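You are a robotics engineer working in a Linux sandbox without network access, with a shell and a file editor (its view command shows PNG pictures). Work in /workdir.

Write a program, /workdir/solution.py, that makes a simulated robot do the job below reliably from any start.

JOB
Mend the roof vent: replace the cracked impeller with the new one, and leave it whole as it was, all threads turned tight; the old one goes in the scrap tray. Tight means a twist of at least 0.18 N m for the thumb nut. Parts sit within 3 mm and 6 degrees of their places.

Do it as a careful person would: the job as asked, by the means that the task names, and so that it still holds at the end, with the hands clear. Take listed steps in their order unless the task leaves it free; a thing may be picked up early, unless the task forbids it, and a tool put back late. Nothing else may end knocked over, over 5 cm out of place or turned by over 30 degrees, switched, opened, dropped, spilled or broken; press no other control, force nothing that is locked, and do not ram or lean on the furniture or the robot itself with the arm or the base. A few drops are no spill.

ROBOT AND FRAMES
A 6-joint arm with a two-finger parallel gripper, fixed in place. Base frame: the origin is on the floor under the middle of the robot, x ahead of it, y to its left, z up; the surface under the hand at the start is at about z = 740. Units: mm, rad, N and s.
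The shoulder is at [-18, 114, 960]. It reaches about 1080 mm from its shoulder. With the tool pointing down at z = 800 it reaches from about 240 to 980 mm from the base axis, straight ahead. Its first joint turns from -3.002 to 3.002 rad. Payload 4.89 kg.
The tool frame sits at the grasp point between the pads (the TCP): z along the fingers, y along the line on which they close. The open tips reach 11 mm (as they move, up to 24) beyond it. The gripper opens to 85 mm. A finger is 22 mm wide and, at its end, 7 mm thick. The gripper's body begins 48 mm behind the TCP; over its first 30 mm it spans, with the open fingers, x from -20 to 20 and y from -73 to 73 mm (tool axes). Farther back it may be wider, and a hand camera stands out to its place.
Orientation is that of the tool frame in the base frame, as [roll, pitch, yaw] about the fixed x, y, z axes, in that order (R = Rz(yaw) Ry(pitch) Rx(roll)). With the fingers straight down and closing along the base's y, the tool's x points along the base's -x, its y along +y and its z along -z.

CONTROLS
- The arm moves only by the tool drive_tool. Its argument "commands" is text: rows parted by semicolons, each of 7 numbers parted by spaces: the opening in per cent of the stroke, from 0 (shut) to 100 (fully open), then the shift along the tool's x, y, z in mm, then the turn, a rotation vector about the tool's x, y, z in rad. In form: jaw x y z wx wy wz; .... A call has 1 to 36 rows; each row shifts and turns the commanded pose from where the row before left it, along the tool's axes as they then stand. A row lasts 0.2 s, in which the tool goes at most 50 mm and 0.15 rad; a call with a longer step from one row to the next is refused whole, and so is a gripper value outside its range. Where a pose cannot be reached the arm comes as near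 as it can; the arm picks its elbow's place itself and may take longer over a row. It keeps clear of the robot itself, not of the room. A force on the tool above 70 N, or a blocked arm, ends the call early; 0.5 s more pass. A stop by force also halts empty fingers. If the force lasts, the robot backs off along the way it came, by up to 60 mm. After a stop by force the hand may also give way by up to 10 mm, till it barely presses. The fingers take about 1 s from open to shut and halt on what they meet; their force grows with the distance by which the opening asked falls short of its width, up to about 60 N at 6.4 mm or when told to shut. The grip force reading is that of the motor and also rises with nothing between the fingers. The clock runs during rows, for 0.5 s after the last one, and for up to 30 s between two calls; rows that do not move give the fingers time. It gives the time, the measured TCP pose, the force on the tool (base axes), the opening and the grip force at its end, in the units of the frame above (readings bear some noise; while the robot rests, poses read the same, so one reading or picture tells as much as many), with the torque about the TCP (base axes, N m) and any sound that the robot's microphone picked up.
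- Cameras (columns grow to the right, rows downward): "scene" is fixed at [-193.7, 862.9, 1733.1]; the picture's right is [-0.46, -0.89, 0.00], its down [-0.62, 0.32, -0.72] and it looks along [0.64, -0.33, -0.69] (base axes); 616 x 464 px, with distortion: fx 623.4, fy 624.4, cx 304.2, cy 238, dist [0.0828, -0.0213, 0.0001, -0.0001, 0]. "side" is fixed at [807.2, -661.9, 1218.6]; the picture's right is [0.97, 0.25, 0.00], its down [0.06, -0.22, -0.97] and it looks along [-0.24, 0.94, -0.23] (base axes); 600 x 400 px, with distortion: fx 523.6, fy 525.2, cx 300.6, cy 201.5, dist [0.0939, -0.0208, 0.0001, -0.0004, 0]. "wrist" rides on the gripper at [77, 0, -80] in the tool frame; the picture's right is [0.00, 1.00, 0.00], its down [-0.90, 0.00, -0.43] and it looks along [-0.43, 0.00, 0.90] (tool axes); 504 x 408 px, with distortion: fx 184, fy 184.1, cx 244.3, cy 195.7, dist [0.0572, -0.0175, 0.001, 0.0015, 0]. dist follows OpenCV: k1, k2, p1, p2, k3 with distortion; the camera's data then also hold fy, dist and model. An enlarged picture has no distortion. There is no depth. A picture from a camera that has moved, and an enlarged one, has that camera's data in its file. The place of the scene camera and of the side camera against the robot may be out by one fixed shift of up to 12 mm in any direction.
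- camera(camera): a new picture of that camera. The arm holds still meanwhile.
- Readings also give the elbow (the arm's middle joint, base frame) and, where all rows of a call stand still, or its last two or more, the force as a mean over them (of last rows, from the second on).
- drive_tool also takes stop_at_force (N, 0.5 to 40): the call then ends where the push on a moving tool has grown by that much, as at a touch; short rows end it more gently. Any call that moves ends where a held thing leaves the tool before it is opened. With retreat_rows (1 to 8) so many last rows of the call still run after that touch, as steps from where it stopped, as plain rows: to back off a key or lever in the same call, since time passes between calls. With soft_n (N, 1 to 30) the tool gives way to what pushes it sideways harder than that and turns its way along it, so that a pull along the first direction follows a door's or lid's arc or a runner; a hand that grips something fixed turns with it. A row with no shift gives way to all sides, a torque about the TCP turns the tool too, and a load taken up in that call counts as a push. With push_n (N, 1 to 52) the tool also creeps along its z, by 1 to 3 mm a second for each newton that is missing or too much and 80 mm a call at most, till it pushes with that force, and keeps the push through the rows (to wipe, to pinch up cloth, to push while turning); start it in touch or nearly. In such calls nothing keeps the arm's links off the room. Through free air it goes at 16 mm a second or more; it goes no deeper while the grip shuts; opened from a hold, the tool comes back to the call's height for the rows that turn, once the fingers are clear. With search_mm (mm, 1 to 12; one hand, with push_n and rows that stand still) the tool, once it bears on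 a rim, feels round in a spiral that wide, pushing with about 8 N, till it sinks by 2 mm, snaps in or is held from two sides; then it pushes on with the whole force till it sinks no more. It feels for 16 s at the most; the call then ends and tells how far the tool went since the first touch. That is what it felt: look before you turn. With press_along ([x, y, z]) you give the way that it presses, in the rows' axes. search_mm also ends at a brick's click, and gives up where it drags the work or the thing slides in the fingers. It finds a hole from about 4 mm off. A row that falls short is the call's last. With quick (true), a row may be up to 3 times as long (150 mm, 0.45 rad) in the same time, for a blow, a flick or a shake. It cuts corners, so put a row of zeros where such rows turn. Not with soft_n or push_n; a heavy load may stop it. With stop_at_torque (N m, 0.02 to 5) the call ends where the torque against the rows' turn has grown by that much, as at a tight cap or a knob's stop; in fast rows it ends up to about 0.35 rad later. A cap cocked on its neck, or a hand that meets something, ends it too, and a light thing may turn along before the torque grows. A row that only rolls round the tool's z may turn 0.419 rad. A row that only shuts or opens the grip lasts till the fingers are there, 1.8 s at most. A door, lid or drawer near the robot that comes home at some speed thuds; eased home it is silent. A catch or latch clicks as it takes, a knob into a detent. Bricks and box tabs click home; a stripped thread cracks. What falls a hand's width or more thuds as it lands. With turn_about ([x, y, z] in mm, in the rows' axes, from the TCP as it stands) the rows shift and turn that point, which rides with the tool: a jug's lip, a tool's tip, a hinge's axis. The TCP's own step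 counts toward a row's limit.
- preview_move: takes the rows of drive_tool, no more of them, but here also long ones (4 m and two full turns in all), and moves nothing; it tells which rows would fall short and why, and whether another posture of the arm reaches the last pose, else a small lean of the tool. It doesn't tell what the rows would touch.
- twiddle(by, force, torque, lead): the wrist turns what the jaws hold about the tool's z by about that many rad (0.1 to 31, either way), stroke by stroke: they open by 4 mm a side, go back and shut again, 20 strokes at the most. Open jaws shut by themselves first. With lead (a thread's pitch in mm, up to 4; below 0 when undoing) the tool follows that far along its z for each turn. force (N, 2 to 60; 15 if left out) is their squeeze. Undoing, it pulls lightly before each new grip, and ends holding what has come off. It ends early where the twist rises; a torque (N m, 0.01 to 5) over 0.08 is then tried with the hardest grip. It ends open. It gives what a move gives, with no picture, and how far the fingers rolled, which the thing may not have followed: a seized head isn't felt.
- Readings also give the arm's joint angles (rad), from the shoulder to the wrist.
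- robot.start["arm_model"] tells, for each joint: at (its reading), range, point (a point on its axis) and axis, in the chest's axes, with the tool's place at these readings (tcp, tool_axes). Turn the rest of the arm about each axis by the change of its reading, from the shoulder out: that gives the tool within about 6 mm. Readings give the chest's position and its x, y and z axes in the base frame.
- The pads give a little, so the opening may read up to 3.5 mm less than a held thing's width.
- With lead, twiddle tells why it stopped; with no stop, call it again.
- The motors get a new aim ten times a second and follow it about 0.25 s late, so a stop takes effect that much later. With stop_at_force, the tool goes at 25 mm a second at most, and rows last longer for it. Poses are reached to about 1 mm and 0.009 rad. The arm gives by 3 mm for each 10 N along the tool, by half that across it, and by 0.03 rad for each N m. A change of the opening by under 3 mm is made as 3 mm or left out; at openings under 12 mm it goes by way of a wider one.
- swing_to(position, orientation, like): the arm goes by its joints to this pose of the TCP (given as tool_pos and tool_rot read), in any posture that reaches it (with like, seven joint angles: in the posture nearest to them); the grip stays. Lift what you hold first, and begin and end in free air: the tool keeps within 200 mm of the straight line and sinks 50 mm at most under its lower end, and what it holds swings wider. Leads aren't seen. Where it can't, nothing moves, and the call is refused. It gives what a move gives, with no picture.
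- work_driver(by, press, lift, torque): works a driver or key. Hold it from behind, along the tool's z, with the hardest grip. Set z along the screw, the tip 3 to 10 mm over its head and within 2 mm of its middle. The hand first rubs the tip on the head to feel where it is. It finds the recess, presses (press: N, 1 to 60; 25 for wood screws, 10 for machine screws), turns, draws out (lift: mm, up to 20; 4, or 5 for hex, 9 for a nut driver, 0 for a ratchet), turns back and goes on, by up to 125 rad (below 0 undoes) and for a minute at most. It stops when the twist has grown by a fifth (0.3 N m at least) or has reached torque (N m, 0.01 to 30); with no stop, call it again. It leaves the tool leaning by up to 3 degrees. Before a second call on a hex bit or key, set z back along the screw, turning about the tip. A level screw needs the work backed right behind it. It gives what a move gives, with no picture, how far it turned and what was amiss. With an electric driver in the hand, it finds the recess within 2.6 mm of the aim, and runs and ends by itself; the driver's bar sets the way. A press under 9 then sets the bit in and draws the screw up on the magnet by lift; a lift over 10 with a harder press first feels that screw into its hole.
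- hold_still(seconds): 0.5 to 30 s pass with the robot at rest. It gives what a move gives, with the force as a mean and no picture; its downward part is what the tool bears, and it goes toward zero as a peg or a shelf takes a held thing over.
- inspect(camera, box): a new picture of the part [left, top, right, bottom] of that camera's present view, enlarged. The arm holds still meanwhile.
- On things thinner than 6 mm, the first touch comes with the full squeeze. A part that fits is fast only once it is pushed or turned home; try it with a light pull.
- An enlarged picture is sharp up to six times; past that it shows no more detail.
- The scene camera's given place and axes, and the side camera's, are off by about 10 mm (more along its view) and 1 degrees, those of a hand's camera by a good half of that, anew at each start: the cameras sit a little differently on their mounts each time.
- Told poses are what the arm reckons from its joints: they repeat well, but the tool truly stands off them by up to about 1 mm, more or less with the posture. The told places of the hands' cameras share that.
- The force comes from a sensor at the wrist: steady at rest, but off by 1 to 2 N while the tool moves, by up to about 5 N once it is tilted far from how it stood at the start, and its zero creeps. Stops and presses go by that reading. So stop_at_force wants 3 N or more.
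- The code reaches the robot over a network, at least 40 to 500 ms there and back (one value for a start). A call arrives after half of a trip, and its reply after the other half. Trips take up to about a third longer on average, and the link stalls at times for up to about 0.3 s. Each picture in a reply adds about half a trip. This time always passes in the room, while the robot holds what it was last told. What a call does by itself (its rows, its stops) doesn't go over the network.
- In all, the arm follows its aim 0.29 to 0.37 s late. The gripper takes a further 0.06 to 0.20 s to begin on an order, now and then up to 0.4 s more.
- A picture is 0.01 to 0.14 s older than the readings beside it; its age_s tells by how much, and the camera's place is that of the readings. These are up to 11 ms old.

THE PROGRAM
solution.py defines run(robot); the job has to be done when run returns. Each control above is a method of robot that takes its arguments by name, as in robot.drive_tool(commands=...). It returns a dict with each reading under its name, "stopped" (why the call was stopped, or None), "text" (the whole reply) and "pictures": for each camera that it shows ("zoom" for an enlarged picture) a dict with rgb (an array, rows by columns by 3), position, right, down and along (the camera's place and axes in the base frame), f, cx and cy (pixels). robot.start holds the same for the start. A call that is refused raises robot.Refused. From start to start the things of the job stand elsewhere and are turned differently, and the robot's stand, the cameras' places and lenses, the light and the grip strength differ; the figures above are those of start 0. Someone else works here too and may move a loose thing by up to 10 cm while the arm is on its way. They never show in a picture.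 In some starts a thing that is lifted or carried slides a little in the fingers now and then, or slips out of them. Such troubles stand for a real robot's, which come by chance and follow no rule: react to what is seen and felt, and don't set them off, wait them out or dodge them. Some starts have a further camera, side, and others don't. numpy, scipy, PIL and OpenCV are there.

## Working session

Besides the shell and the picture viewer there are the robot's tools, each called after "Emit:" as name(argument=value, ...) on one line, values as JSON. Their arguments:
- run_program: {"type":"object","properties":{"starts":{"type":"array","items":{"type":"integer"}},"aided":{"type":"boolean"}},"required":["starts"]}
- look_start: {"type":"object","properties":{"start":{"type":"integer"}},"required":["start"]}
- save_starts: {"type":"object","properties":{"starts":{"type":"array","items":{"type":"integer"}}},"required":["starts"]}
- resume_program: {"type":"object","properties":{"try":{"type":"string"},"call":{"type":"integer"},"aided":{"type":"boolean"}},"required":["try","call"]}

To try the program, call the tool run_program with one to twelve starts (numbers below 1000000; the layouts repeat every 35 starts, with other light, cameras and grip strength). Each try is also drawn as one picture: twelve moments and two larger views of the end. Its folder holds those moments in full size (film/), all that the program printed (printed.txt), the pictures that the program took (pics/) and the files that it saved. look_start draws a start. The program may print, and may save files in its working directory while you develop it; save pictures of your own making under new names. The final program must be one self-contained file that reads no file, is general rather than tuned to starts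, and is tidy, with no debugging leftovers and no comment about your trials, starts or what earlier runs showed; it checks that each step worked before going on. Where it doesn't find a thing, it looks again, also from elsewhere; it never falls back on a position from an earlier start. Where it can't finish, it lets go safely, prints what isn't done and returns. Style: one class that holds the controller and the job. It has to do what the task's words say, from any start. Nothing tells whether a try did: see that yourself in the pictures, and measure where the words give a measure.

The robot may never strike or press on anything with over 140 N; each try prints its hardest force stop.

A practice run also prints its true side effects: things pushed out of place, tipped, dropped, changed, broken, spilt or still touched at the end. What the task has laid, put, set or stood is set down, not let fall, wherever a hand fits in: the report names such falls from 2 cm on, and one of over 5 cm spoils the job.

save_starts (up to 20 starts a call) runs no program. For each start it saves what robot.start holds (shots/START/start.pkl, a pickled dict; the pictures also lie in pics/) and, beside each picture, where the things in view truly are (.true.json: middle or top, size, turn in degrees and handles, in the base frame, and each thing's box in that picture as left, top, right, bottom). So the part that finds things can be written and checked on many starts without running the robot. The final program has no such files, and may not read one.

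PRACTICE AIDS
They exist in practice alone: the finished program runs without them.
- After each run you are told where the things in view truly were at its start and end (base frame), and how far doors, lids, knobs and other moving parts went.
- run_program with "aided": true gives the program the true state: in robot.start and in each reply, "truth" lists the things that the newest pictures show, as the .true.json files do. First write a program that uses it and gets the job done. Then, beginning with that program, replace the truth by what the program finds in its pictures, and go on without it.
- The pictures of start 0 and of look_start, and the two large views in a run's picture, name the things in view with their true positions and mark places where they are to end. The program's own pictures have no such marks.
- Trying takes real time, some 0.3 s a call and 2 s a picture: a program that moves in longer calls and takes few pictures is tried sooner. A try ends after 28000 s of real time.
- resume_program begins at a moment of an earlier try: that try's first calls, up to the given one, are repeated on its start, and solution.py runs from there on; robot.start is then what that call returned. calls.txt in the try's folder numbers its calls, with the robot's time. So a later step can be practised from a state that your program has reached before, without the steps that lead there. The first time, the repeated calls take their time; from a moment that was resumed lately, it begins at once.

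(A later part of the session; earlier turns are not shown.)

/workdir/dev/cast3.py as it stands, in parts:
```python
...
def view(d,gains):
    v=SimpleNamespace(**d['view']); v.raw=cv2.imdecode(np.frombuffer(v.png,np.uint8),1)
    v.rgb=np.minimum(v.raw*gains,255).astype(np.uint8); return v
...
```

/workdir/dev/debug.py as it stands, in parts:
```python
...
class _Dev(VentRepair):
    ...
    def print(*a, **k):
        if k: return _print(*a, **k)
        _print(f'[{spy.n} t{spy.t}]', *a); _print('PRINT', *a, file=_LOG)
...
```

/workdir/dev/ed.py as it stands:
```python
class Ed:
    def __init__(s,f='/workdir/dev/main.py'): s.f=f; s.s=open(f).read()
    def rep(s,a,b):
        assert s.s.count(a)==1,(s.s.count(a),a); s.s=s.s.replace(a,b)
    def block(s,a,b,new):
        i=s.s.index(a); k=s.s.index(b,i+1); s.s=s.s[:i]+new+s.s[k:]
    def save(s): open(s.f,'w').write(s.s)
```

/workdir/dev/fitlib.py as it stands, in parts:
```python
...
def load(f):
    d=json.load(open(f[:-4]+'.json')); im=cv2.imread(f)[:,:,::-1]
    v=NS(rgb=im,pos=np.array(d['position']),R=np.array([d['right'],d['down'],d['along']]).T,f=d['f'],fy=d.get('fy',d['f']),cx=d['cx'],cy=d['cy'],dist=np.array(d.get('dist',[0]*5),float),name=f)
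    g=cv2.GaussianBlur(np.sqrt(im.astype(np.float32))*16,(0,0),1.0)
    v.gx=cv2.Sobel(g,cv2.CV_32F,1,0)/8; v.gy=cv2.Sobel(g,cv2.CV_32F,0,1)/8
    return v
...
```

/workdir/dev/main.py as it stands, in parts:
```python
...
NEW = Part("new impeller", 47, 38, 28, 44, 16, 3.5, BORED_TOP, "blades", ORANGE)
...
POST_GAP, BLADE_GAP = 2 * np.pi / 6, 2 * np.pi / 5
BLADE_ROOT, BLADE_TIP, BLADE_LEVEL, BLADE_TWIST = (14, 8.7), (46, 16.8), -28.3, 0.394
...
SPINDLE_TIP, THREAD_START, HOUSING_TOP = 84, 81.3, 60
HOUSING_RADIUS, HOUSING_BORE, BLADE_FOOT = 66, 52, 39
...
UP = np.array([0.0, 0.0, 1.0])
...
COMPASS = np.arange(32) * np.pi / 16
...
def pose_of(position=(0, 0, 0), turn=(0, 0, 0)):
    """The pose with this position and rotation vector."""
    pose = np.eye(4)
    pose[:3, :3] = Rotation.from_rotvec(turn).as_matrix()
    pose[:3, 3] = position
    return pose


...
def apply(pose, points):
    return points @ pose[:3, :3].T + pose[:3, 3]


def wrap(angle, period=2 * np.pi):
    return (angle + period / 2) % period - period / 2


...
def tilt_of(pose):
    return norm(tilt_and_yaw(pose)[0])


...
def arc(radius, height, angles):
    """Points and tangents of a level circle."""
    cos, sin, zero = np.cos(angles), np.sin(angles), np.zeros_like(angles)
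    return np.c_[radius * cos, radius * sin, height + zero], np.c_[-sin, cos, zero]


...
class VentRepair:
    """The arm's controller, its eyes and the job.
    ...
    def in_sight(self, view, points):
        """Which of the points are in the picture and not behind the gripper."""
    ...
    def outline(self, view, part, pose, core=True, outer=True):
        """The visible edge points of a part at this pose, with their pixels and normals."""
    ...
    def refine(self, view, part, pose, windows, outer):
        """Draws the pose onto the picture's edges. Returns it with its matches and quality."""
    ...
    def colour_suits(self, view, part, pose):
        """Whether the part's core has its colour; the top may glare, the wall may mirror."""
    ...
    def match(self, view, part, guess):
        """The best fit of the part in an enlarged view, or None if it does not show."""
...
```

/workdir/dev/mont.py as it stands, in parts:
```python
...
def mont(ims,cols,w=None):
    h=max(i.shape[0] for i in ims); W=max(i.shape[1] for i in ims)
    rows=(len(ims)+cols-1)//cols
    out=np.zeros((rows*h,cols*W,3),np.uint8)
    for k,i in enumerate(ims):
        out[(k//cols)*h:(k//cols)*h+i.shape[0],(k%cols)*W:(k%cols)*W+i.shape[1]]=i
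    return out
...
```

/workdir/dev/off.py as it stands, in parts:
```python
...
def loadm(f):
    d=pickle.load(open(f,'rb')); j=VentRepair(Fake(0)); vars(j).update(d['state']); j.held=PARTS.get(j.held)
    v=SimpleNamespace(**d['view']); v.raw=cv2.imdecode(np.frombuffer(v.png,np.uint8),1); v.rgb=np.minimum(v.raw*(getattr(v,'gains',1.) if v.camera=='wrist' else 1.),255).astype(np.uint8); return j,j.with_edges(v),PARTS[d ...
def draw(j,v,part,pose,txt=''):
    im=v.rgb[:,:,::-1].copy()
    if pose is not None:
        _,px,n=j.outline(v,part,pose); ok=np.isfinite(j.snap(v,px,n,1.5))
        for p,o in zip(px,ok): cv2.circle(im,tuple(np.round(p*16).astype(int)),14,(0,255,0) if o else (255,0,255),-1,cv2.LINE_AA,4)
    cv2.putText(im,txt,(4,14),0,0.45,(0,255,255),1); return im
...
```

View /tmp/m.png

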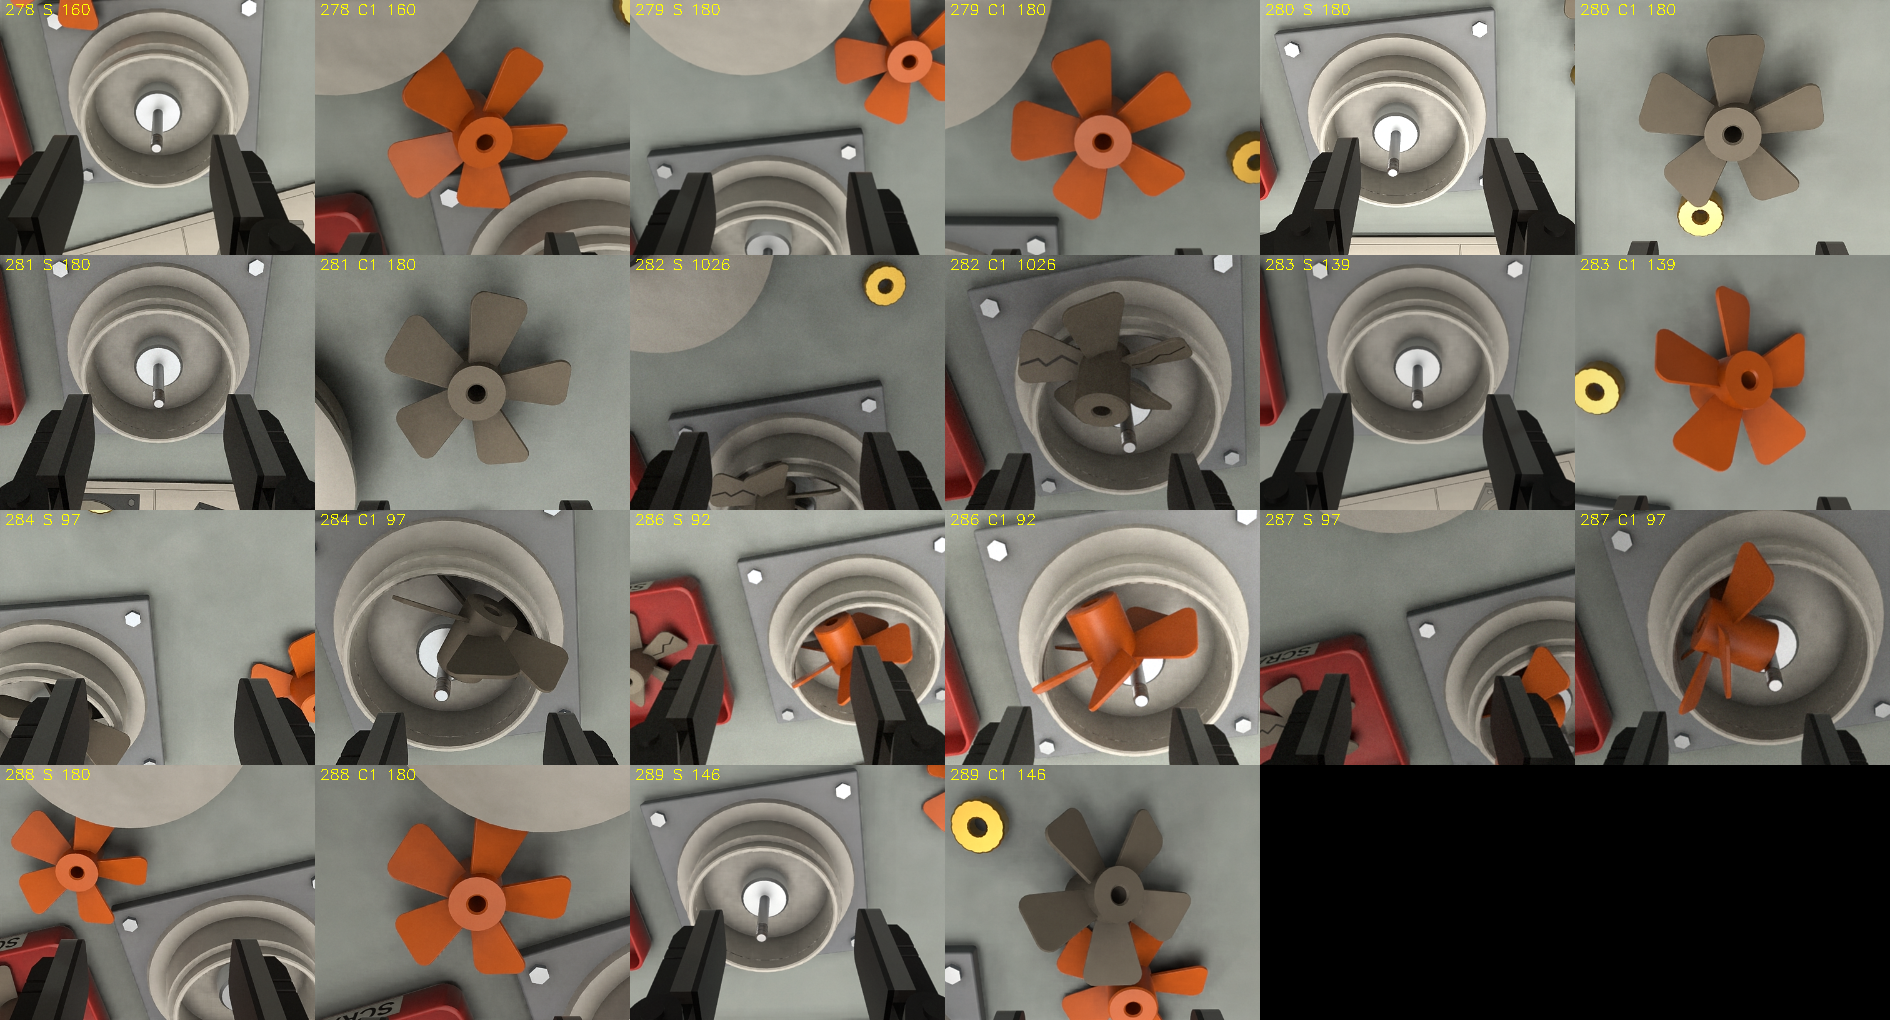

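```bash
cd /workdir; cp dev/main.py dev/main_v14.py; python3 - <<'E'
import sys; sys.path.insert(0,'dev')
from ed import Ed
e=Ed()
e.rep('''BLADE_ROOT, BLADE_TIP, BLADE_LEVEL, BLADE_TWIST = (14, 8.7), (46, 16.8), -28.3, 0.394
''','''BLADE_ROOT, BLADE_TIP, BLADE_LEVEL, BLADE_TWIST = (14, 8.7), (46, 16.8), -28.3, 0.394
BLADE_THICKNESS = 2.5
''')
e.rep('''def line(start, end, count):''','''def blade(number):
    """The frame of a blade's upper face in its impeller's, with x pointing outward."""
    return (pose_of(BLADE_LEVEL * UP, number * BLADE_GAP * UP)
            @ pose_of(turn=(BLADE_TWIST, 0, 0)))


BLADES = [blade(number) for number in range(5)]


def behind_impeller(points, eye):
    """Which points, in an impeller's frame, its hub or its blades hide from the eye."""
    rays = (eye - points) / norm(eye - points, axis=1, keepdims=True)
    x, y, z = (points + np.arange(2, 62, 3)[:, None, None] * rays).T
    hidden = ((np.hypot(x, y) < NEW.waist / 2 - 1) & (z < -1.2) & (z > 1.2 - NEW.height)).any(1)
    for frame in BLADES:
        starts, ways = (points - frame[:3, 3]) @ frame[:3, :3], rays @ frame[:3, :3]
        lengths = -starts[:, 2:] / ways[:, 2:]
        outward, across, _ = (starts + lengths * ways).T
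        half_width = np.interp(outward, *zip(BLADE_ROOT, BLADE_TIP), left=0, right=0)
        hidden |= (lengths[:, 0] > 0) & (abs(starts[:, 2]) > 3) & (abs(across) < half_width)
    return hidden


def line(start, end, count):''')
e.block('''        corners = np.array([(r, side * w, 0)''','''    def outline(self''','''        corners = np.array([(r, side * w, 0) for (r, w), side in
                            ((BLADE_ROOT, -1), (BLADE_TIP, -1), (BLADE_TIP, 1), (BLADE_ROOT, 1))])
        edges = []
        for frame in BLADES:
            from_below = (eye - frame[:3, 3]) @ frame[:3, 2] < 0
            face = apply(frame, corners - from_below * BLADE_THICKNESS * UP)
            edges += [line(start, end, 8) for start, end in zip(face, face[1:])]
        if eye[2] < -part.height / 2:
            edges += [arc(radius, -part.height, COMPASS) for radius in (4.5, 13.8)]
        return edges

''')
e.rep('''        shown = self.in_sight(view, apply(pose, points))
        points, tangents = points[shown]''','''        shown = self.in_sight(view, apply(pose, points))
        if outer and part.skirt == "blades":
            shown &= ~behind_impeller(points, eye) & ~self.behind_wall(view, apply(pose, points))
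        points, tangents = points[shown]''')
e.rep('''    def top_view(self''','''    def behind_wall(self, view, points):
        """Which of the points the housing's wall hides."""
        rays = view.pose[:3, 3] - points
        shares = (self.bench + HOUSING_TOP - points[:, 2:]) / rays[:, 2:]
        below, above = (norm((points + share * rays - self.vent)[:, :2], axis=1) < HOUSING_BORE
                        for share in (0, shares.clip(0)))
        return below != above

    def top_view(self''')
e.save()
E
cat > dev/t30.py <<'E'
from off import *
def tumblings(self, view, part, guess, blur=6, step=0.3, ny=5, keep=10):
    field=cv2.GaussianBlur(view.field,(0,0),blur)[::4,::4].copy()
    eye=view.pose[:3,3]; found=[]
    ray=apply(guess,-part.height/2*UP)-eye
    count=int(4*np.pi/step**2)
    for height in (22,60):
        middle=eye+ray*(self.bench+height-eye[2])/ray[2]
        if height>30 and norm((middle-self.vent)[:2])>130: continue
        depth=apply(inv(view.pose),middle)[2]
        for k in range(count):
            tilt=np.arccos(1-(2*k+1)/count)
            for yaw in np.arange(ny)*BLADE_GAP/ny:
                pose=pose_of(middle,2.4*k*UP)@pose_of(turn=(0,tilt,0))@pose_of(part.height/2*UP,yaw*UP)
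                _,pixels,normals=self.outline(view,part,pose)
                if len(pixels)<60: continue
                corner=pixels.min(0); cells=np.rint((pixels-corner)/4).astype(int)
                stencil=np.zeros((*(cells.max(0)[::-1]+1),2),np.float32); x,y=normals.T
                np.add.at(stencil,(cells[:,1],cells[:,0]),np.c_[x*x-y*y,2*x*y])
                _,score,_,best=cv2.minMaxLoc(cv2.matchTemplate(field,stencil,cv2.TM_CCORR)/len(pixels)**0.5)
                shift=view.pose[:3,:2]@((4*np.array(best)-corner)*depth/view.f)
                found.append((score,pose_of(shift)@pose))
    return [p for _,p in sorted(found,key=lambda e:-e[0])[:keep]]
def one(f):
    j,v,part,d=loadm(f); t=d['truth']; rng=np.random.default_rng(1)
    guess=pose_of(np.array(t['centre'])+19*UP+rng.normal(0,5,3))
    t0=time.process_time(); c=tumblings(j,v,part,guess); t1=time.process_time()
    fits=[j.refine(v,part,p,(16,12,9,5,3,2),True) for p in c]
    rank=max(range(len(c)),key=lambda i: fits[i].quality if fits[i] else 0); b=fits[rank]
    up=j.match(v,part,guess)
    err=apply(b.pose,-19*UP)-t['centre']
    txt=f"{f[-14:-4]} true {t['tilt']%1000} got {np.degrees(tilt_of(b.pose)):.0f} q {b.quality:.2f} n {len(b.points)} rank {rank} err {err.round(0)} col {j.colour_suits(v,part,b.pose)} cpu {t1-t0:.1f}+{time.process_time()-t1:.1f} upright {up and (round(up.quality,2),round(np.degrees(tilt_of(up.pose))))}"
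    return txt,cv2.resize(draw(j,v,part,b.pose,txt[:34]),(378,306))
if __name__=='__main__':
    from multiprocessing import Pool
    r=Pool(4).map(one,sorted(glob.glob('/workdir/runs/061_start*/uC[012].pkl')))
    for t,_ in r: print(t)
    cv2.imwrite('/tmp/m.png',mont([i for _,i in r][12:27],5))
E
nproc; cd dev; OMP_NUM_THREADS=1 python3 t30.py
```

```text
2
art278/uC0 true 160 got 159 q 0.86 n 192 rank 6 err [-1.  0. -1.] col True cpu 2.9+0.9 upright (np.float64(0.8), 19)
art278/uC1 true 160 got 113 q 0.49 n 115 rank 2 err [11. 54. -1.] col False cpu 1.4+2.2 upright None
art278/uC2 true 160 got 105 q 0.51 n 126 rank 7 err [ 13.  40. -44.] col True cpu 3.2+2.8 upright None
art279/uC0 true 180 got 10 q 0.43 n 158 rank 2 err [ 1. -0.  7.] col True cpu 1.4+2.2 upright None
art279/uC1 true 180 got 179 q 0.84 n 193 rank 5 err [ 0.  1. -3.] col True cpu 1.4+2.1 upright None
art279/uC2 true 180 got 179 q 0.82 n 191 rank 4 err [ 1.  1. -3.] col True cpu 1.4+2.6 upright None
art280/uC0 true 180 got 12 q 0.56 n 169 rank 5 err [-2. -1. 11.] col True cpu 1.4+2.2 upright (np.float64(0.57), 12)
art280/uC1 true 180 got 3 q 0.50 n 138 rank 6 err [-5. -4. 10.] col True cpu 1.4+2.2 upright (np.float64(0.58), 12)
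art280/uC2 true 180 got 10 q 0.47 n 162 rank 0 err [-2. -2.  9.] col True cpu 1.4+2.6 upright (np.float64(0.57), 15)
art281/uC0 true 180 got 11 q 0.54 n 166 rank 7 err [-1.  1. 11.] col True cpu 1.4+2.2 upright (np.float64(0.56), 11)
art281/uC1 true 180 got 65 q 0.46 n 122 rank 1 err [ 51. -31.   3.] col True cpu 1.4+2.1 upright None
art281/uC2 true 180 got 179 q 0.81 n 193 rank 3 err [ 0.  0. -1.] col True cpu 1.4+2.6 upright None
art282/uC0 true 26 got 60 q 0.51 n 119 rank 6 err [ 56.  -4. -40.] col True cpu 3.9+1.2 upright (np.float64(0.82), 26)
art282/uC1 true 26 got 61 q 0.60 n 118 rank 0 err [ 90.  27. -71.] col True cpu 4.2+3.2 upright (np.float64(0.77), 26)
art282/uC2 true 26 got 55 q 0.78 n 99 rank 0 err [ -15.  127. -107.] col True cpu 4.4+3.3 upright (np.float64(0.75), 26)
art283/uC0 true 139 got 139 q 0.69 n 185 rank 0 err [3. 0. 0.] col True cpu 1.8+3.0 upright None
art283/uC1 true 139 got 139 q 0.66 n 182 rank 2 err [ 2.  0. -1.] col True cpu 2.1+3.2 upright None
art283/uC2 true 139 got 70 q 0.43 n 132 rank 4 err [ 13. -31.  28.] col True cpu 2.2+3.2 upright None
art284/uC0 true 97 got 59 q 0.94 n 98 rank 7 err [ 164.  -86. -191.] col True cpu 3.8+3.0 upright None
art284/uC1 true 97 got 63 q 0.36 n 106 rank 7 err [43. 21. -1.] col True cpu 4.2+3.2 upright None
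art284/uC2 true 97 got 65 q 0.57 n 150 rank 1 err [-5. -5.  2.] col True cpu 4.5+2.8 upright None
art286/uC0 true 92 got 66 q 0.96 n 98 rank 9 err [ 150.  -67. -277.] col False cpu 4.0+3.3 upright None
art286/uC1 true 92 got 51 q 0.69 n 110 rank 4 err [ 56.  71. -43.] col False cpu 4.4+3.3 upright None
art286/uC2 true 92 got 59 q 0.98 n 82 rank 2 err [ -51.  201. -220.] col False cpu 4.0+2.2 upright None
art287/uC0 true 97 got 70 q 0.40 n 110 rank 1 err [30. 20.  4.] col False cpu 4.5+2.2 upright None
art287/uC1 true 97 got 53 q 0.73 n 110 rank 3 err [ 50.  73. -49.] col False cpu 3.0+2.2 upright None
art287/uC2 true 97 got 98 q 0.69 n 186 rank 9 err [-2.  0. -2.] col True cpu 3.1+2.4 upright None
art288/uC0 true 180 got 73 q 0.47 n 131 rank 6 err [-28.   4.  18.] col True cpu 1.5+2.3 upright None
art288/uC1 true 180 got 110 q 0.62 n 137 rank 5 err [-10.  30.  28.] col True cpu 1.5+2.3 upright None
art288/uC2 true 180 got 179 q 0.82 n 193 rank 0 err [-1.  1. -1.] col True cpu 1.6+2.4 upright None
art289/uC0 true 146 got 146 q 0.74 n 183 rank 5 err [ 3.  0. -2.] col True cpu 1.5+2.2 upright None
art289/uC1 true 146 got 108 q 0.41 n 104 rank 9 err [ -6.  47. -27.] col True cpu 1.5+2.3 upright None
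art289/uC2 true 146 got 102 q 0.32 n 98 rank 4 err [ 32.  33. -48.] col False cpu 1.6+2.4 upright None
```

View /tmp/m.png

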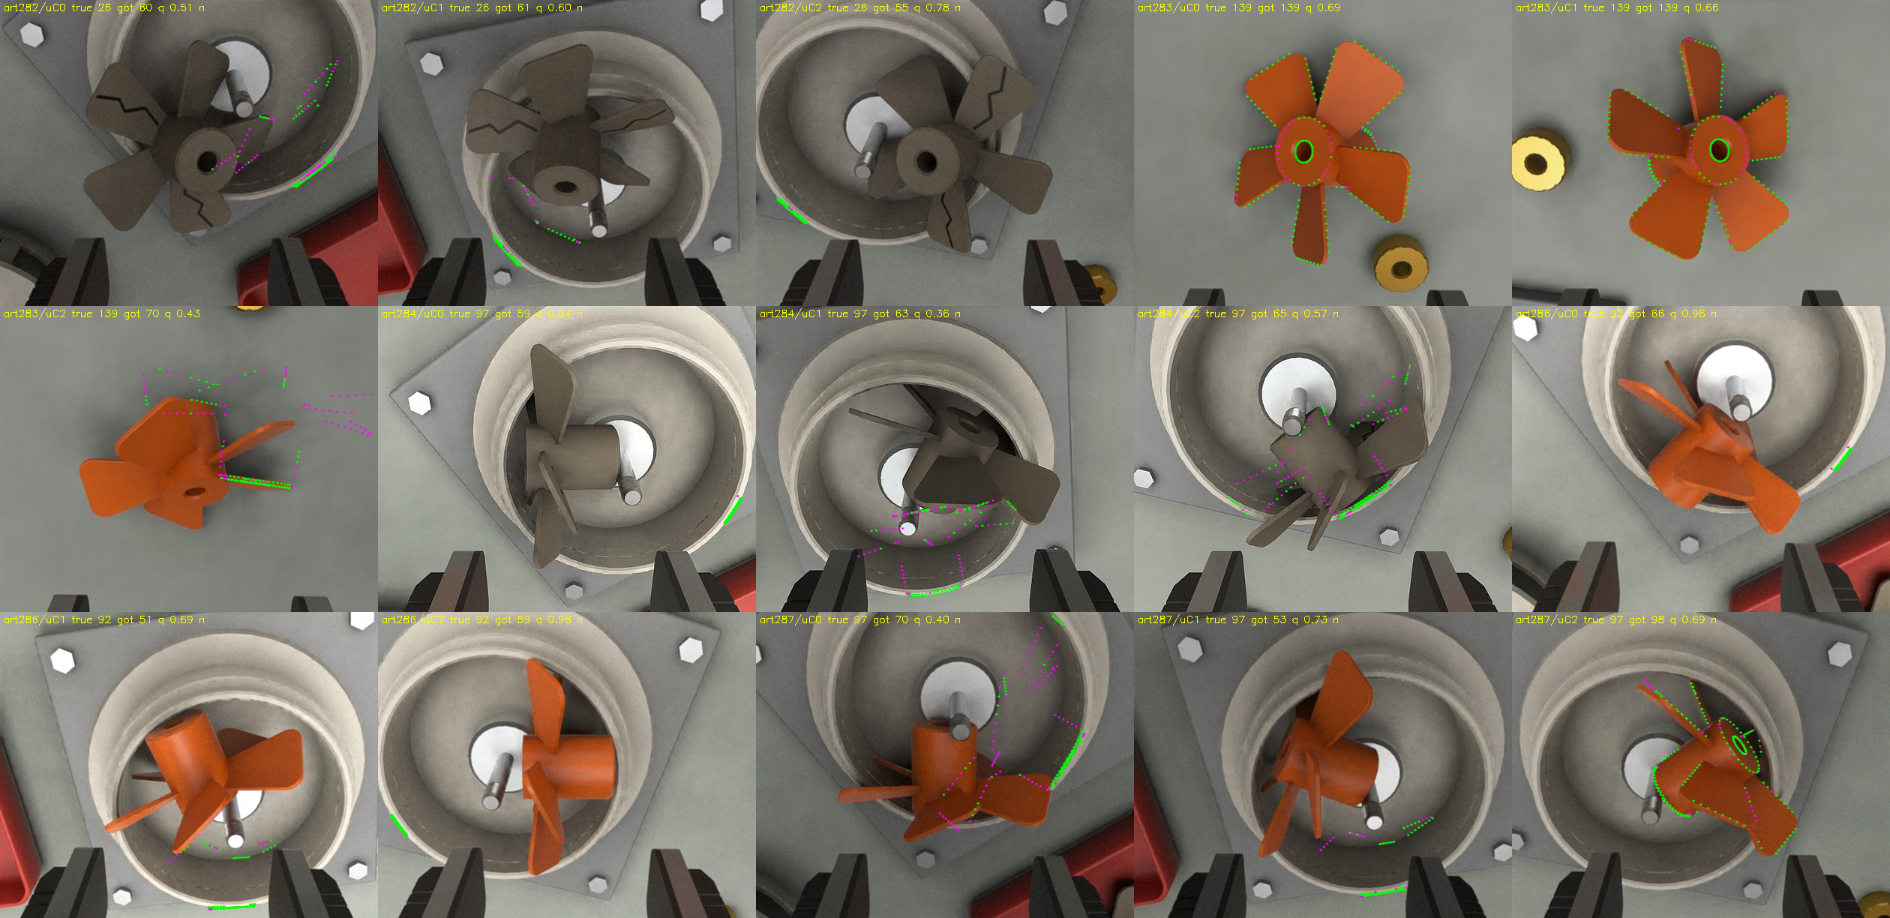

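```bash
cd /workdir/dev; cat > t30.py <<'E'
from off import *
from numpy.lib.stride_tricks import sliding_window_view
import os
O=dict(spread=13,step=0.3,ny=5,keep=10,bias=0.0,cell=4,pw=1)
O.update(eval('dict(%s)'%os.environ.get('O','')))
def tumblings(self, view, part, guess):
    cell=O['cell']
    eye=view.pose[:3,3]; found=[]
    ray=apply(guess,-part.height/2*UP)-eye
    scale=view.f[0]/norm(ray)
    k=int(O['spread']*scale/3)|1
    bins=np.arange(12)*np.pi/6
    ker=cv2.getStructuringElement(cv2.MORPH_ELLIPSE,(k,k))
    ang=np.arctan2(view.field[...,1],view.field[...,0]); mag=np.minimum(norm(view.field,axis=2),0.4)
    resp=np.array([cv2.GaussianBlur(cv2.dilate((mag*np.maximum(np.cos(ang-b),0)**O['pw']).astype(np.float32),ker),(0,0),k/4)[::cell,::cell] for b in bins])
    W=24
    win=sliding_window_view(np.pad(resp,((0,0),(W,W),(W,W))),(2*W+1,2*W+1),axis=(1,2))
    count=int(4*np.pi/O['step']**2)
    for height in (22,60):
        middle=eye+ray*(self.bench+height-eye[2])/ray[2]
        if height>30 and norm((middle-self.vent)[:2])>130: continue
        depth=apply(inv(view.pose),middle)[2]
        for k in range(count):
            tilt=np.arccos(1-(2*k+1)/count)
            for yaw in np.arange(O['ny'])*BLADE_GAP/O['ny']:
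                pose=pose_of(middle,2.4*k*UP)@pose_of(turn=(0,tilt,0))@pose_of(part.height/2*UP,yaw*UP)
                _,pixels,normals=self.outline(view,part,pose)
                if len(pixels)<60: continue
                _,first=np.unique((pixels/(2*scale)).astype(int)@(1,1000),return_index=True)
                x,y=np.rint(pixels[first]/cell).astype(int).T
                b=np.rint(2*np.arctan2(*normals[first].T[::-1])/(np.pi/6)).astype(int)%12
                sc=win[b,y,x].mean(0)
                _,score,_,best=cv2.minMaxLoc(sc)
                shift=view.pose[:3,:2]@(cell*(np.array(best)-W)*depth/view.f)
                found.append(((score-O['bias'])*len(x)**0.5 if O['bias'] else score,pose_of(shift)@pose))
    return [p for _,p in sorted(found,key=lambda e:-e[0])[:O['keep']]]
def one(f):
    j,v,part,d=loadm(f); t=d['truth']; rng=np.random.default_rng(1)
    guess=pose_of(np.array(t['centre'])+19*UP+rng.normal(0,5,3))
    t0=time.process_time(); c=tumblings(j,v,part,guess); t1=time.process_time()
    fits=[j.refine(v,part,p,(16,12,9,5,3,2),True) for p in c]
    good=lambda b: b and norm(apply(b.pose,-19*UP)-t['centre'])<7 and abs(np.degrees(tilt_of(b.pose))-t['tilt']%1000)<5
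    rank=max(range(len(c)),key=lambda i: fits[i].quality if fits[i] else 0); b=fits[rank]
    gs=[i for i,x in enumerate(fits) if good(x)]
    txt=f"{f[-11:-4]} true {t['tilt']%1000} got {np.degrees(tilt_of(b.pose)):.0f} q {b.quality:.2f} n {len(b.points)} good {gs} gq {max([fits[i].quality for i in gs],default=0):.2f} bq {max([x.quality for x in fits if x and not good(x)],default=0):.2f} cpu {t1-t0:.1f}+{time.process_time()-t1:.1f}"
    return txt,cv2.resize(draw(j,v,part,b.pose,txt[:34]),(378,306)),bool(good(b))
if __name__=='__main__':
    from multiprocessing import Pool
    r=Pool(2).map(one,sorted(glob.glob('/workdir/runs/061_start*/uC[012].pkl')))
    for t,_,g in r:
        if not g or len(sys.argv)>1: print(t)
    print(os.environ.get('O'),sum(g for *_,g in r),len(r))
    cv2.imwrite('/tmp/m.png',mont(([i for _,i,g in r if not g]+[i for _,i,g in r if g])[:10],5))
E
export OMP_NUM_THREADS=1; O="pw=2,bias=0.2" python3 t30.py v; O="pw=2" python3 t30.py
```

```text
278/uC0 true 160 got 160 q 0.88 n 184 good [0, 1, 2, 3, 4, 7] gq 0.88 bq 0.80 cpu 1.6+0.4
278/uC1 true 160 got 160 q 0.72 n 185 good [0, 2, 3, 5] gq 0.72 bq 0.44 cpu 0.8+0.4
278/uC2 true 160 got 160 q 0.69 n 190 good [0, 5, 6, 8] gq 0.69 bq 0.54 cpu 1.6+0.4
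279/uC0 true 180 got 179 q 0.83 n 192 good [1, 2, 3, 4, 5] gq 0.83 bq 0.48 cpu 0.8+0.4
279/uC1 true 180 got 179 q 0.84 n 193 good [0, 1, 2, 3, 4, 7] gq 0.84 bq 0.44 cpu 0.8+0.4
279/uC2 true 180 got 179 q 0.83 n 190 good [0, 2, 5, 6, 7, 8] gq 0.83 bq 0.51 cpu 0.8+0.4
280/uC0 true 180 got 179 q 0.81 n 187 good [0, 1, 3, 4, 6, 8] gq 0.81 bq 0.55 cpu 0.8+0.4
280/uC1 true 180 got 179 q 0.80 n 193 good [0, 2, 3, 4, 6] gq 0.80 bq 0.54 cpu 0.8+0.4
280/uC2 true 180 got 179 q 0.83 n 191 good [1, 2, 3, 5] gq 0.83 bq 0.56 cpu 0.8+0.4
281/uC0 true 180 got 179 q 0.84 n 191 good [0, 2, 3, 4, 6, 7] gq 0.84 bq 0.55 cpu 0.8+0.4
281/uC1 true 180 got 179 q 0.84 n 193 good [0, 1, 4, 5] gq 0.84 bq 0.55 cpu 0.8+0.4
281/uC2 true 180 got 179 q 0.82 n 193 good [0, 2, 3, 6, 7, 9] gq 0.82 bq 0.47 cpu 0.8+0.4
282/uC0 true 26 got 26 q 0.82 n 221 good [0, 1, 2, 3, 5, 9] gq 0.82 bq 0.41 cpu 1.5+0.4
282/uC1 true 26 got 26 q 0.77 n 201 good [0, 1, 2, 3, 4, 6] gq 0.77 bq 0.44 cpu 1.5+0.4
282/uC2 true 26 got 26 q 0.76 n 203 good [0, 1, 2, 3, 4, 6, 8, 9] gq 0.76 bq 0.33 cpu 1.5+0.4
283/uC0 true 139 got 139 q 0.69 n 185 good [0, 2, 3, 5] gq 0.69 bq 0.38 cpu 0.8+0.4
283/uC1 true 139 got 139 q 0.66 n 182 good [0, 3, 4, 5, 8] gq 0.66 bq 0.43 cpu 0.8+0.4
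283/uC2 true 139 got 138 q 0.66 n 180 good [0, 2, 3] gq 0.66 bq 0.40 cpu 0.8+0.4
284/uC0 true 97 got 96 q 0.64 n 169 good [0, 1, 2, 3, 5, 8] gq 0.64 bq 0.52 cpu 1.5+0.4
284/uC1 true 97 got 98 q 0.64 n 169 good [0, 1] gq 0.64 bq 0.58 cpu 1.5+0.4
284/uC2 true 97 got 113 q 0.45 n 121 good [0, 1] gq 0.42 bq 0.45 cpu 1.5+0.4
286/uC0 true 92 got 93 q 0.65 n 186 good [0, 1, 3, 4, 9] gq 0.65 bq 0.41 cpu 1.5+0.4
286/uC1 true 92 got 91 q 0.64 n 164 good [0, 1, 2, 3, 6, 9] gq 0.64 bq 0.38 cpu 1.5+0.4
286/uC2 true 92 got 95 q 0.62 n 167 good [0, 1, 3, 5] gq 0.62 bq 0.55 cpu 1.5+0.4
287/uC0 true 97 got 96 q 0.47 n 142 good [0, 1, 5, 6] gq 0.47 bq 0.43 cpu 1.6+0.5
287/uC1 true 97 got 95 q 0.60 n 161 good [0, 1, 2, 4, 9] gq 0.60 bq 0.43 cpu 1.5+0.4
287/uC2 true 97 got 98 q 0.69 n 188 good [0, 1, 2, 3, 5] gq 0.69 bq 0.42 cpu 1.5+0.4
288/uC0 true 180 got 179 q 0.84 n 191 good [0, 1, 2, 4, 7, 9] gq 0.84 bq 0.55 cpu 0.8+0.4
288/uC1 true 180 got 179 q 0.82 n 186 good [0, 2, 3, 9] gq 0.82 bq 0.47 cpu 0.8+0.4
288/uC2 true 180 got 179 q 0.82 n 193 good [0, 4, 5, 7, 8] gq 0.82 bq 0.48 cpu 0.8+0.4
289/uC0 true 146 got 146 q 0.76 n 185 good [0, 1, 3, 7, 9] gq 0.76 bq 0.44 cpu 0.8+0.4
289/uC1 true 146 got 147 q 0.74 n 190 good [0, 2, 3, 4, 7] gq 0.74 bq 0.49 cpu 1.0+0.6
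289/uC2 true 146 got 146 q 0.61 n 173 good [0, 1, 2, 6, 9] gq 0.61 bq 0.44 cpu 1.1+0.4
pw=2,bias=0.2 32 33
284/uC2 true 97 got 113 q 0.45 n 121 good [0, 1] gq 0.42 bq 0.45 cpu 2.0+0.5
pw=2 32 33
```

```bash
cd /workdir/dev; cat > t31.py <<'E'
from t30 import *
import t30
O['pw']=2
data=[]
for f in sorted(glob.glob('/workdir/runs/061_start*/uC[012].pkl')):
    j,v,part,d=loadm(f); t=d['truth']
    if t['tilt']%1000<50: continue
    c=tumblings(j,v,part,pose_of(np.array(t['centre'])+19*UP))[:4]
    fits=[j.refine(v,part,p,(16,12,9,5,3,2),True) for p in c]
    fits=[b for b in fits if b and norm(apply(b.pose,-19*UP)-t['centre'])<7 and abs(np.degrees(tilt_of(b.pose))-t['tilt'])<5]
    if fits: data.append((f,max(fits,key=lambda b:b.quality).pose))
pickle.dump(data,open('/tmp/tum.pkl','wb'))
E
python3 t31.py; cat > t32.py <<'E'
from off import *
data=[(loadm(f),p) for f,p in pickle.load(open('/tmp/tum.pkl','rb'))]
P=dict(th=2.5,bore=4.5,foot=13.8,ch=0,fl=0)
def outer(part,eye):
    corners = np.array([(r, side * w, 0) for (r, w), side in ((BLADE_ROOT, -1), (BLADE_TIP, -1), (BLADE_TIP, 1), (BLADE_ROOT, 1))])
    edges=[]
    for frame in BLADES:
        fb=(eye - frame[:3, 3]) @ frame[:3, 2] < 0
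        face = apply(frame, corners - fb * P['th'] * UP)
        edges += [line(a,b,8) for a,b in zip(face, face[1:])]
    if eye[2]<-19: edges+=[arc(P['bore'],-38,COMPASS[::2]),arc(P['foot'],-38,COMPASS)]
    return edges
VentRepair.outer_edges=staticmethod(outer)
def ev():
    q=[];z=[]
    for (j,v,part,d),p in data:
        b=j.refine(v,part,p,(5,3,2),True); q.append((d['truth']['tilt'],b.quality)); z.append(apply(b.pose,-19*UP)[2]-d['truth']['centre'][2])
    q=np.array(q); return q[q[:,0]>170,1].mean().round(3),q[(q[:,0]<170)&(q[:,0]>120),1].mean().round(3),q[q[:,0]<120,1].mean().round(3),np.mean(z).round(1)
for k,vals in (('th',(0,1,1.5,2,2.5,3)),('bore',(4.2,4.5,4.8,5.1,5.4)),('foot',(13,13.4,13.8,14))):
    res=[]
    for x in vals: P[k]=x; r=ev(); res.append(sum(r[:3])); print(k,x,*r)
    P[k]=vals[int(np.argmax(res))]
ims=[]
for (j,v,part,d),p in data:
    if d['truth']['tilt']<145:
        b=j.refine(v,part,p,(5,3,2),True); ims.append(draw(j,v,part,b.pose,f'{b.quality:.2f}'))
cv2.imwrite('/tmp/m.png',mont(ims[2:10],4))
E
python3 t32.py
```

```text
th 0 0.879 0.825 0.587 0.3
th 1 0.881 0.829 0.566 -0.3
th 1.5 0.872 0.793 0.599 -0.7
th 2 0.837 0.749 0.606 -1.0
th 2.5 0.809 0.685 0.582 -1.4
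th 3 0.771 0.641 0.551 -1.8
bore 4.2 0.895 0.824 0.579 0.3
bore 4.5 0.879 0.825 0.587 0.3
bore 4.8 0.884 0.839 0.592 0.4
bore 5.1 0.882 0.85 0.592 0.4
bore 5.4 0.867 0.842 0.594 0.3
foot 13 0.719 0.719 0.581 0.5
foot 13.4 0.78 0.769 0.591 0.6
foot 13.8 0.882 0.85 0.592 0.4
foot 14 0.884 0.851 0.59 0.2
```

View /tmp/m.png

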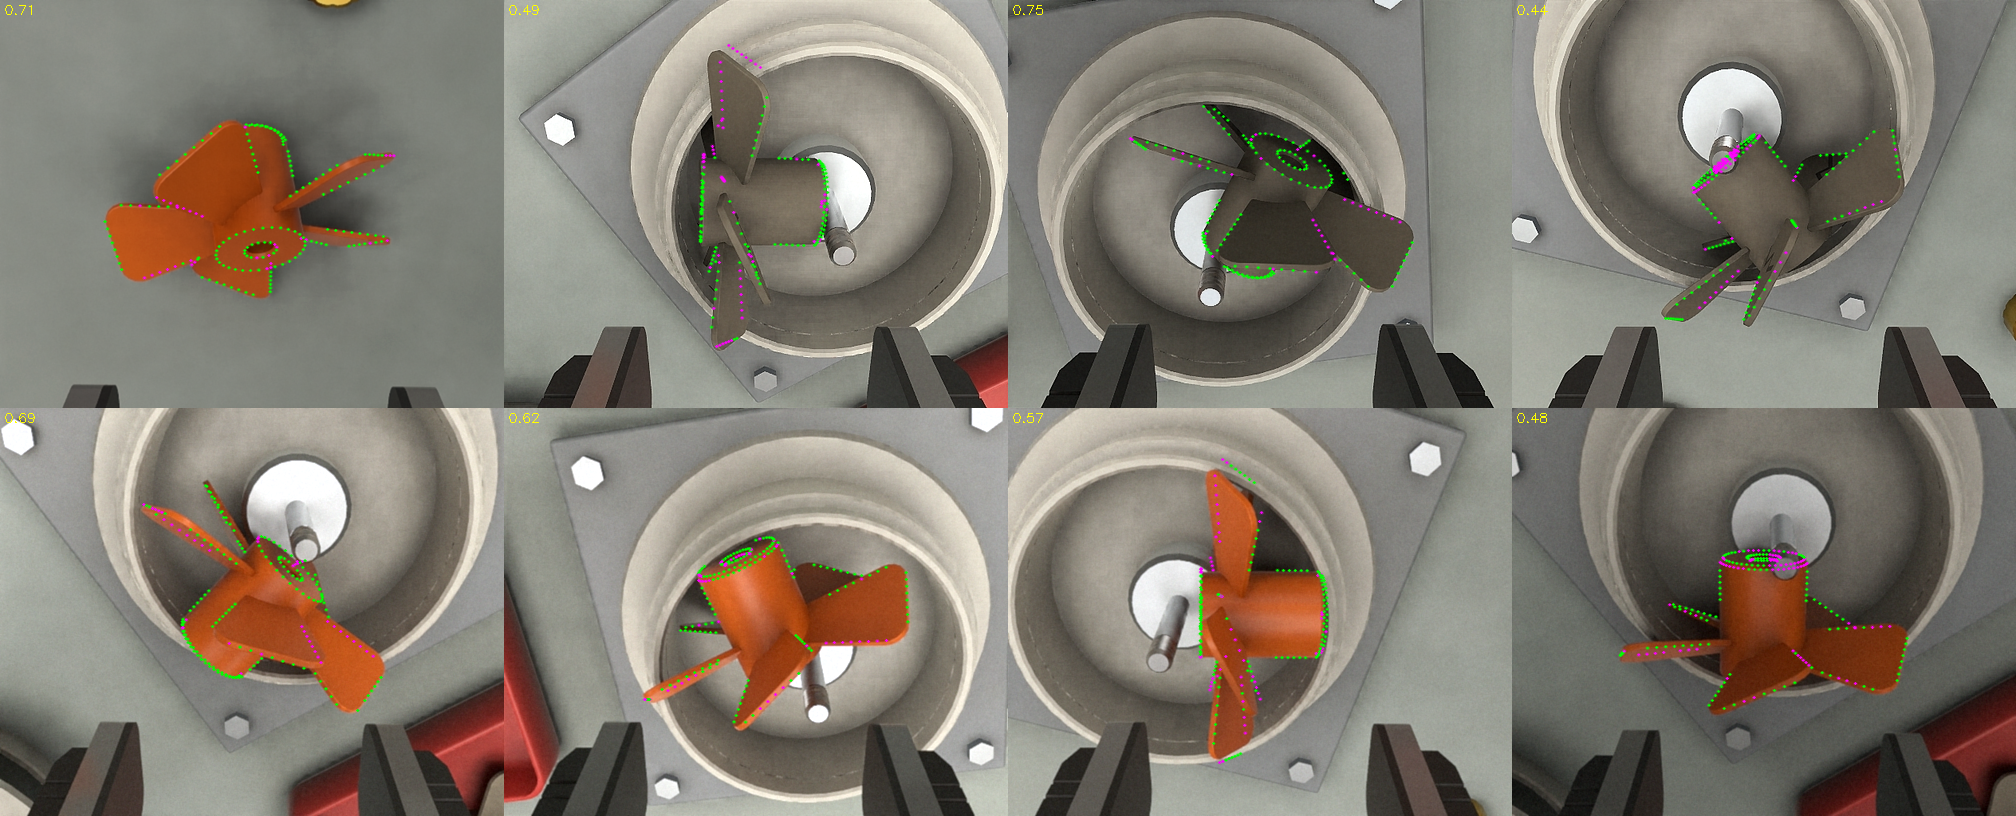

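```bash
cd /workdir/dev; cat > t33.py <<'E'
from off import *
import random
data=[(loadm(f),p) for f,p in pickle.load(open('/tmp/tum.pkl','rb'))]
fs=sorted(glob.glob('/workdir/runs/061_start*/m*.pkl')+glob.glob('/workdir/runs/05[789]_start*/m*.pkl')); random.seed(1); random.shuffle(fs); ups=[]
for f in fs:
    d=pickle.load(open(f,'rb'))
    if 'impeller' in d['part'] and d['q'] and d['q']>0.6 and d['truth'] and d['truth']['tilt']<40 and d['view']['camera']=='wrist':
        ups.append((loadm(f),d['pose']))
        if len(ups)==30: break
P=dict(th=2.4,level=-28.6,tw=0.394,w0=8.7,r1=46,w1=16.8)
def outer(part,eye):
    corners = np.array([(r, side * w, 0) for (r, w), side in (((14,P['w0']), -1), ((P['r1'],P['w1']), -1), ((P['r1'],P['w1']), 1), ((14,P['w0']), 1))])
    edges=[]
    for n in range(5):
        frame=pose_of(P['level']*UP,n*BLADE_GAP*UP)@pose_of(turn=(P['tw'],0,0))
        e=apply(inv(frame),eye)
        for a,b in zip(corners,corners[1:]):
            off=np.sign(np.cross(b-a,e-a)[2]*e[2])*P['th']/2*UP
            edges.append(line(apply(frame,a+off),apply(frame,b+off),8))
    if eye[2]<-19: edges+=[arc(4.9,-38,COMPASS[::2]),arc(13.9,-38,COMPASS)]
    return edges
def ev():
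    q=[];z=[]
    for (j,v,part,d),p in data+ups:
        b=j.refine(v,part,p,(7,4,2),True); q.append((d['truth']['tilt'],b.quality)); z.append(apply(b.pose,-19*UP)[2]-d['truth']['centre'][2])
    q=np.array(q); n=len(data); return q[:n][q[:n,0]>120,1].mean().round(3),q[:n][q[:n,0]<120,1].mean().round(3),q[n:,1].mean().round(3),np.mean(z[:n]).round(1),np.median(z[n:]).round(2),np.std(z[n:]).round(2)
print('old q',np.mean([d['q'] for (j,v,part,d),p in ups]),np.median([apply(p,-19*UP)[2]-d['truth']['centre'][2] for (j,v,part,d),p in ups]))
VentRepair.outer_edges=staticmethod(outer)
for rep in range(2):
  for k,s in (('th',0.5),('level',0.3),('tw',0.02),('w0',0.2),('r1',0.2),('w1',0.2)):
    res=[]; vals=[P[k]+s*i for i in (-2,-1,0,1,2)]
    for x in vals: P[k]=x; r=ev(); res.append(r)
    i=int(np.argmax([sum(r[:3]) for r in res])); P[k]=vals[i]; print(k,round(P[k],3),*res[i],flush=True)
E
OMP_NUM_THREADS=1 python3 t33.py
```

```text
old q 0.8305352952078089 -0.5056651654541611
th 1.4 0.789 0.603 0.781 -0.3 -1.01 0.67
level -29.2 0.775 0.628 0.775 -0.7 -0.84 0.93
tw 0.434 0.86 0.658 0.83 -0.9 -0.75 0.87
w0 8.3 0.87 0.661 0.823 -0.7 -0.66 0.81
r1 46.0 0.87 0.661 0.823 -0.7 -0.66 0.81
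w1 17.0 0.861 0.665 0.83 -0.7 -0.68 0.85
th 1.4 0.861 0.665 0.83 -0.7 -0.68 0.85
level -28.6 0.888 0.668 0.838 -0.2 -0.8 0.65
tw 0.454 0.888 0.698 0.838 -0.2 -0.73 0.66
w0 8.5 0.883 0.706 0.838 -0.3 -0.77 0.66
r1 45.8 0.885 0.707 0.837 0.3 -0.23 0.66
w1 16.6 0.897 0.695 0.837 0.4 -0.13 0.67
```

```bash
cd /workdir/dev; sed -i "s/^P=dict.*/P=dict(th=1.8,level=-28.8,tw=0.48,w0=8.7,r1=45.9,w1=17.0)/; s/(('th',0.5),('level',0.3),('tw',0.02),('w0',0.2),('r1',0.2),('w1',0.2))/(('w1',0.15),('w0',0.2),('th',0.3),('level',0.2),('tw',0.015),('r1',0.15))/; s/range(2):/range(3):/" t33.py; OMP_NUM_THREADS=1 python3 t33.py
```

```text
old q 0.8305352952078089 -0.5056651654541611
w1 16.7 0.872 0.667 0.838 -0.4 -0.58 0.68
w0 8.5 0.878 0.674 0.834 -0.3 -0.51 0.67
th 1.8 0.878 0.674 0.834 -0.3 -0.51 0.67
level -28.6 0.886 0.7 0.835 -0.2 -0.49 0.64
tw 0.45 0.894 0.722 0.837 -0.2 -0.56 0.66
r1 45.6 0.899 0.724 0.835 0.8 -0.06 0.74
w1 16.55 0.905 0.721 0.834 0.8 0.05 0.75
w0 8.5 0.905 0.721 0.834 0.8 0.05 0.75
th 2.1 0.905 0.722 0.835 0.7 -0.1 0.75
level -28.6 0.905 0.722 0.835 0.7 -0.1 0.75
tw 0.45 0.905 0.722 0.835 0.7 -0.1 0.75
r1 45.6 0.905 0.722 0.835 0.7 -0.1 0.75
w1 16.55 0.905 0.722 0.835 0.7 -0.1 0.75
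w0 8.5 0.905 0.722 0.835 0.7 -0.1 0.75
th 2.1 0.905 0.722 0.835 0.7 -0.1 0.75
level -28.6 0.905 0.722 0.835 0.7 -0.1 0.75
tw 0.45 0.905 0.722 0.835 0.7 -0.1 0.75
r1 45.6 0.905 0.722 0.835 0.7 -0.1 0.75
```

```bash
cd /workdir/dev; python3 - <<'E'
from off import *
for f,p in pickle.load(open('/tmp/tum.pkl','rb')):
    if '283' in f:
        up=p[2,:3]; print(f[-12:],np.degrees(np.arccos(up[2])), np.degrees(wrap(np.arctan2(up[1],up[0]),BLADE_GAP)), p[2,3]-loadm(f)[0].bench)
E
grep -h -o "stopped.*" ../runs/0[56]*/log.txt | sed 's/[0-9.]\+/N/g' | sort | uniq -c | sort -rn | head; grep -h "left" ../runs/0[56]*/log.txt | sed 's/.* w //' | awk '{print}' | cut -c1-120 | sort | uniq -c | sort -rn | head -12; grep -h -A1 "TAKE cowl" ../runs/05*/log.txt | head -0; grep -h "close_on/jaws" ../runs/0[56]*/log.txt | sed 's/.* w //' | cut -d' ' -f1 | awk '{printf "%d\n",$1*2+0.5}' | sort -n | uniq -c | awk '{printf "%s:%s ",$2/2,$1}'
```

```text
t283/uC0.pkl 138.8054692639198 15.132116679964522 6.741463495596577
t283/uC1.pkl 139.154975792837 14.726534006484423 5.719115318450122
t283/uC2.pkl 137.61624551638263 14.649077006224823 4.965167109798358
    272 stopped in row N: the force on the tool changed by as much as was asked; t
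     53 stopped in row N: the force on the tool changed by as much as was asked; th
     20 stopped in row N: the held thing left the tool; the commanded pose is now t
     19 stopped in row N: the torque grew by the amount asked; the commanded pose 
     11 stopped in row N: it sank and bears again, or is held from two sides; the c
      8 stopped: stopped in row N: the arm was blocked (forearm on something outside); the commanded pose is now the measured one
      8 stopped in row N: the held thing left the tool; the commanded pose is now 
      7 stopped in row N: the arm was blocked (forearm on something outside); the c
      1 stopped in row N: the arm was blocked (forearm on something outside); the 
      6 0.0 stopped in row 5: the held thing left the tool; the commanded pose is now t
      3 0.0 heard: thud stopped in row 9: the held thing left the tool; the commanded pose is now t
      3 0.0 heard: thud stopped in row 8: the held thing left the tool; the commanded pose is now t
      2 0.0 stopped in row 7: the held thing left the tool; the commanded pose is now t
      2 0.0 heard: thud stopped in row 12: the held thing left the tool; the commanded pose is now 
      1 9.9 stopped in row 9: the held thing left the tool; the commanded pose is now t
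      1 12.3 stopped in row 24: the held thing left the tool; the commanded pose is now 
      1 0.0 stopped in row 9: the held thing left the tool; the commanded pose is now t
      1 0.0 stopped in row 6: the held thing left the tool; the commanded pose is now t
      1 0.0 stopped in row 4: the held thing left the tool; the commanded pose is now t
      1 0.0 stopped in row 3: the held thing left the tool; the commanded pose is now t
      1 0.0 stopped in row 13: the held thing left the tool; the commanded pose is now 
2.5:4 4.5:2 5.5:1 12.5:1 13:9 13.5:5 19:2 25:1 26.5:3 27:155 27.5:291 28:181 29:7 29.5:42 30:32 58.5:5 59:1 59.5:1 
```

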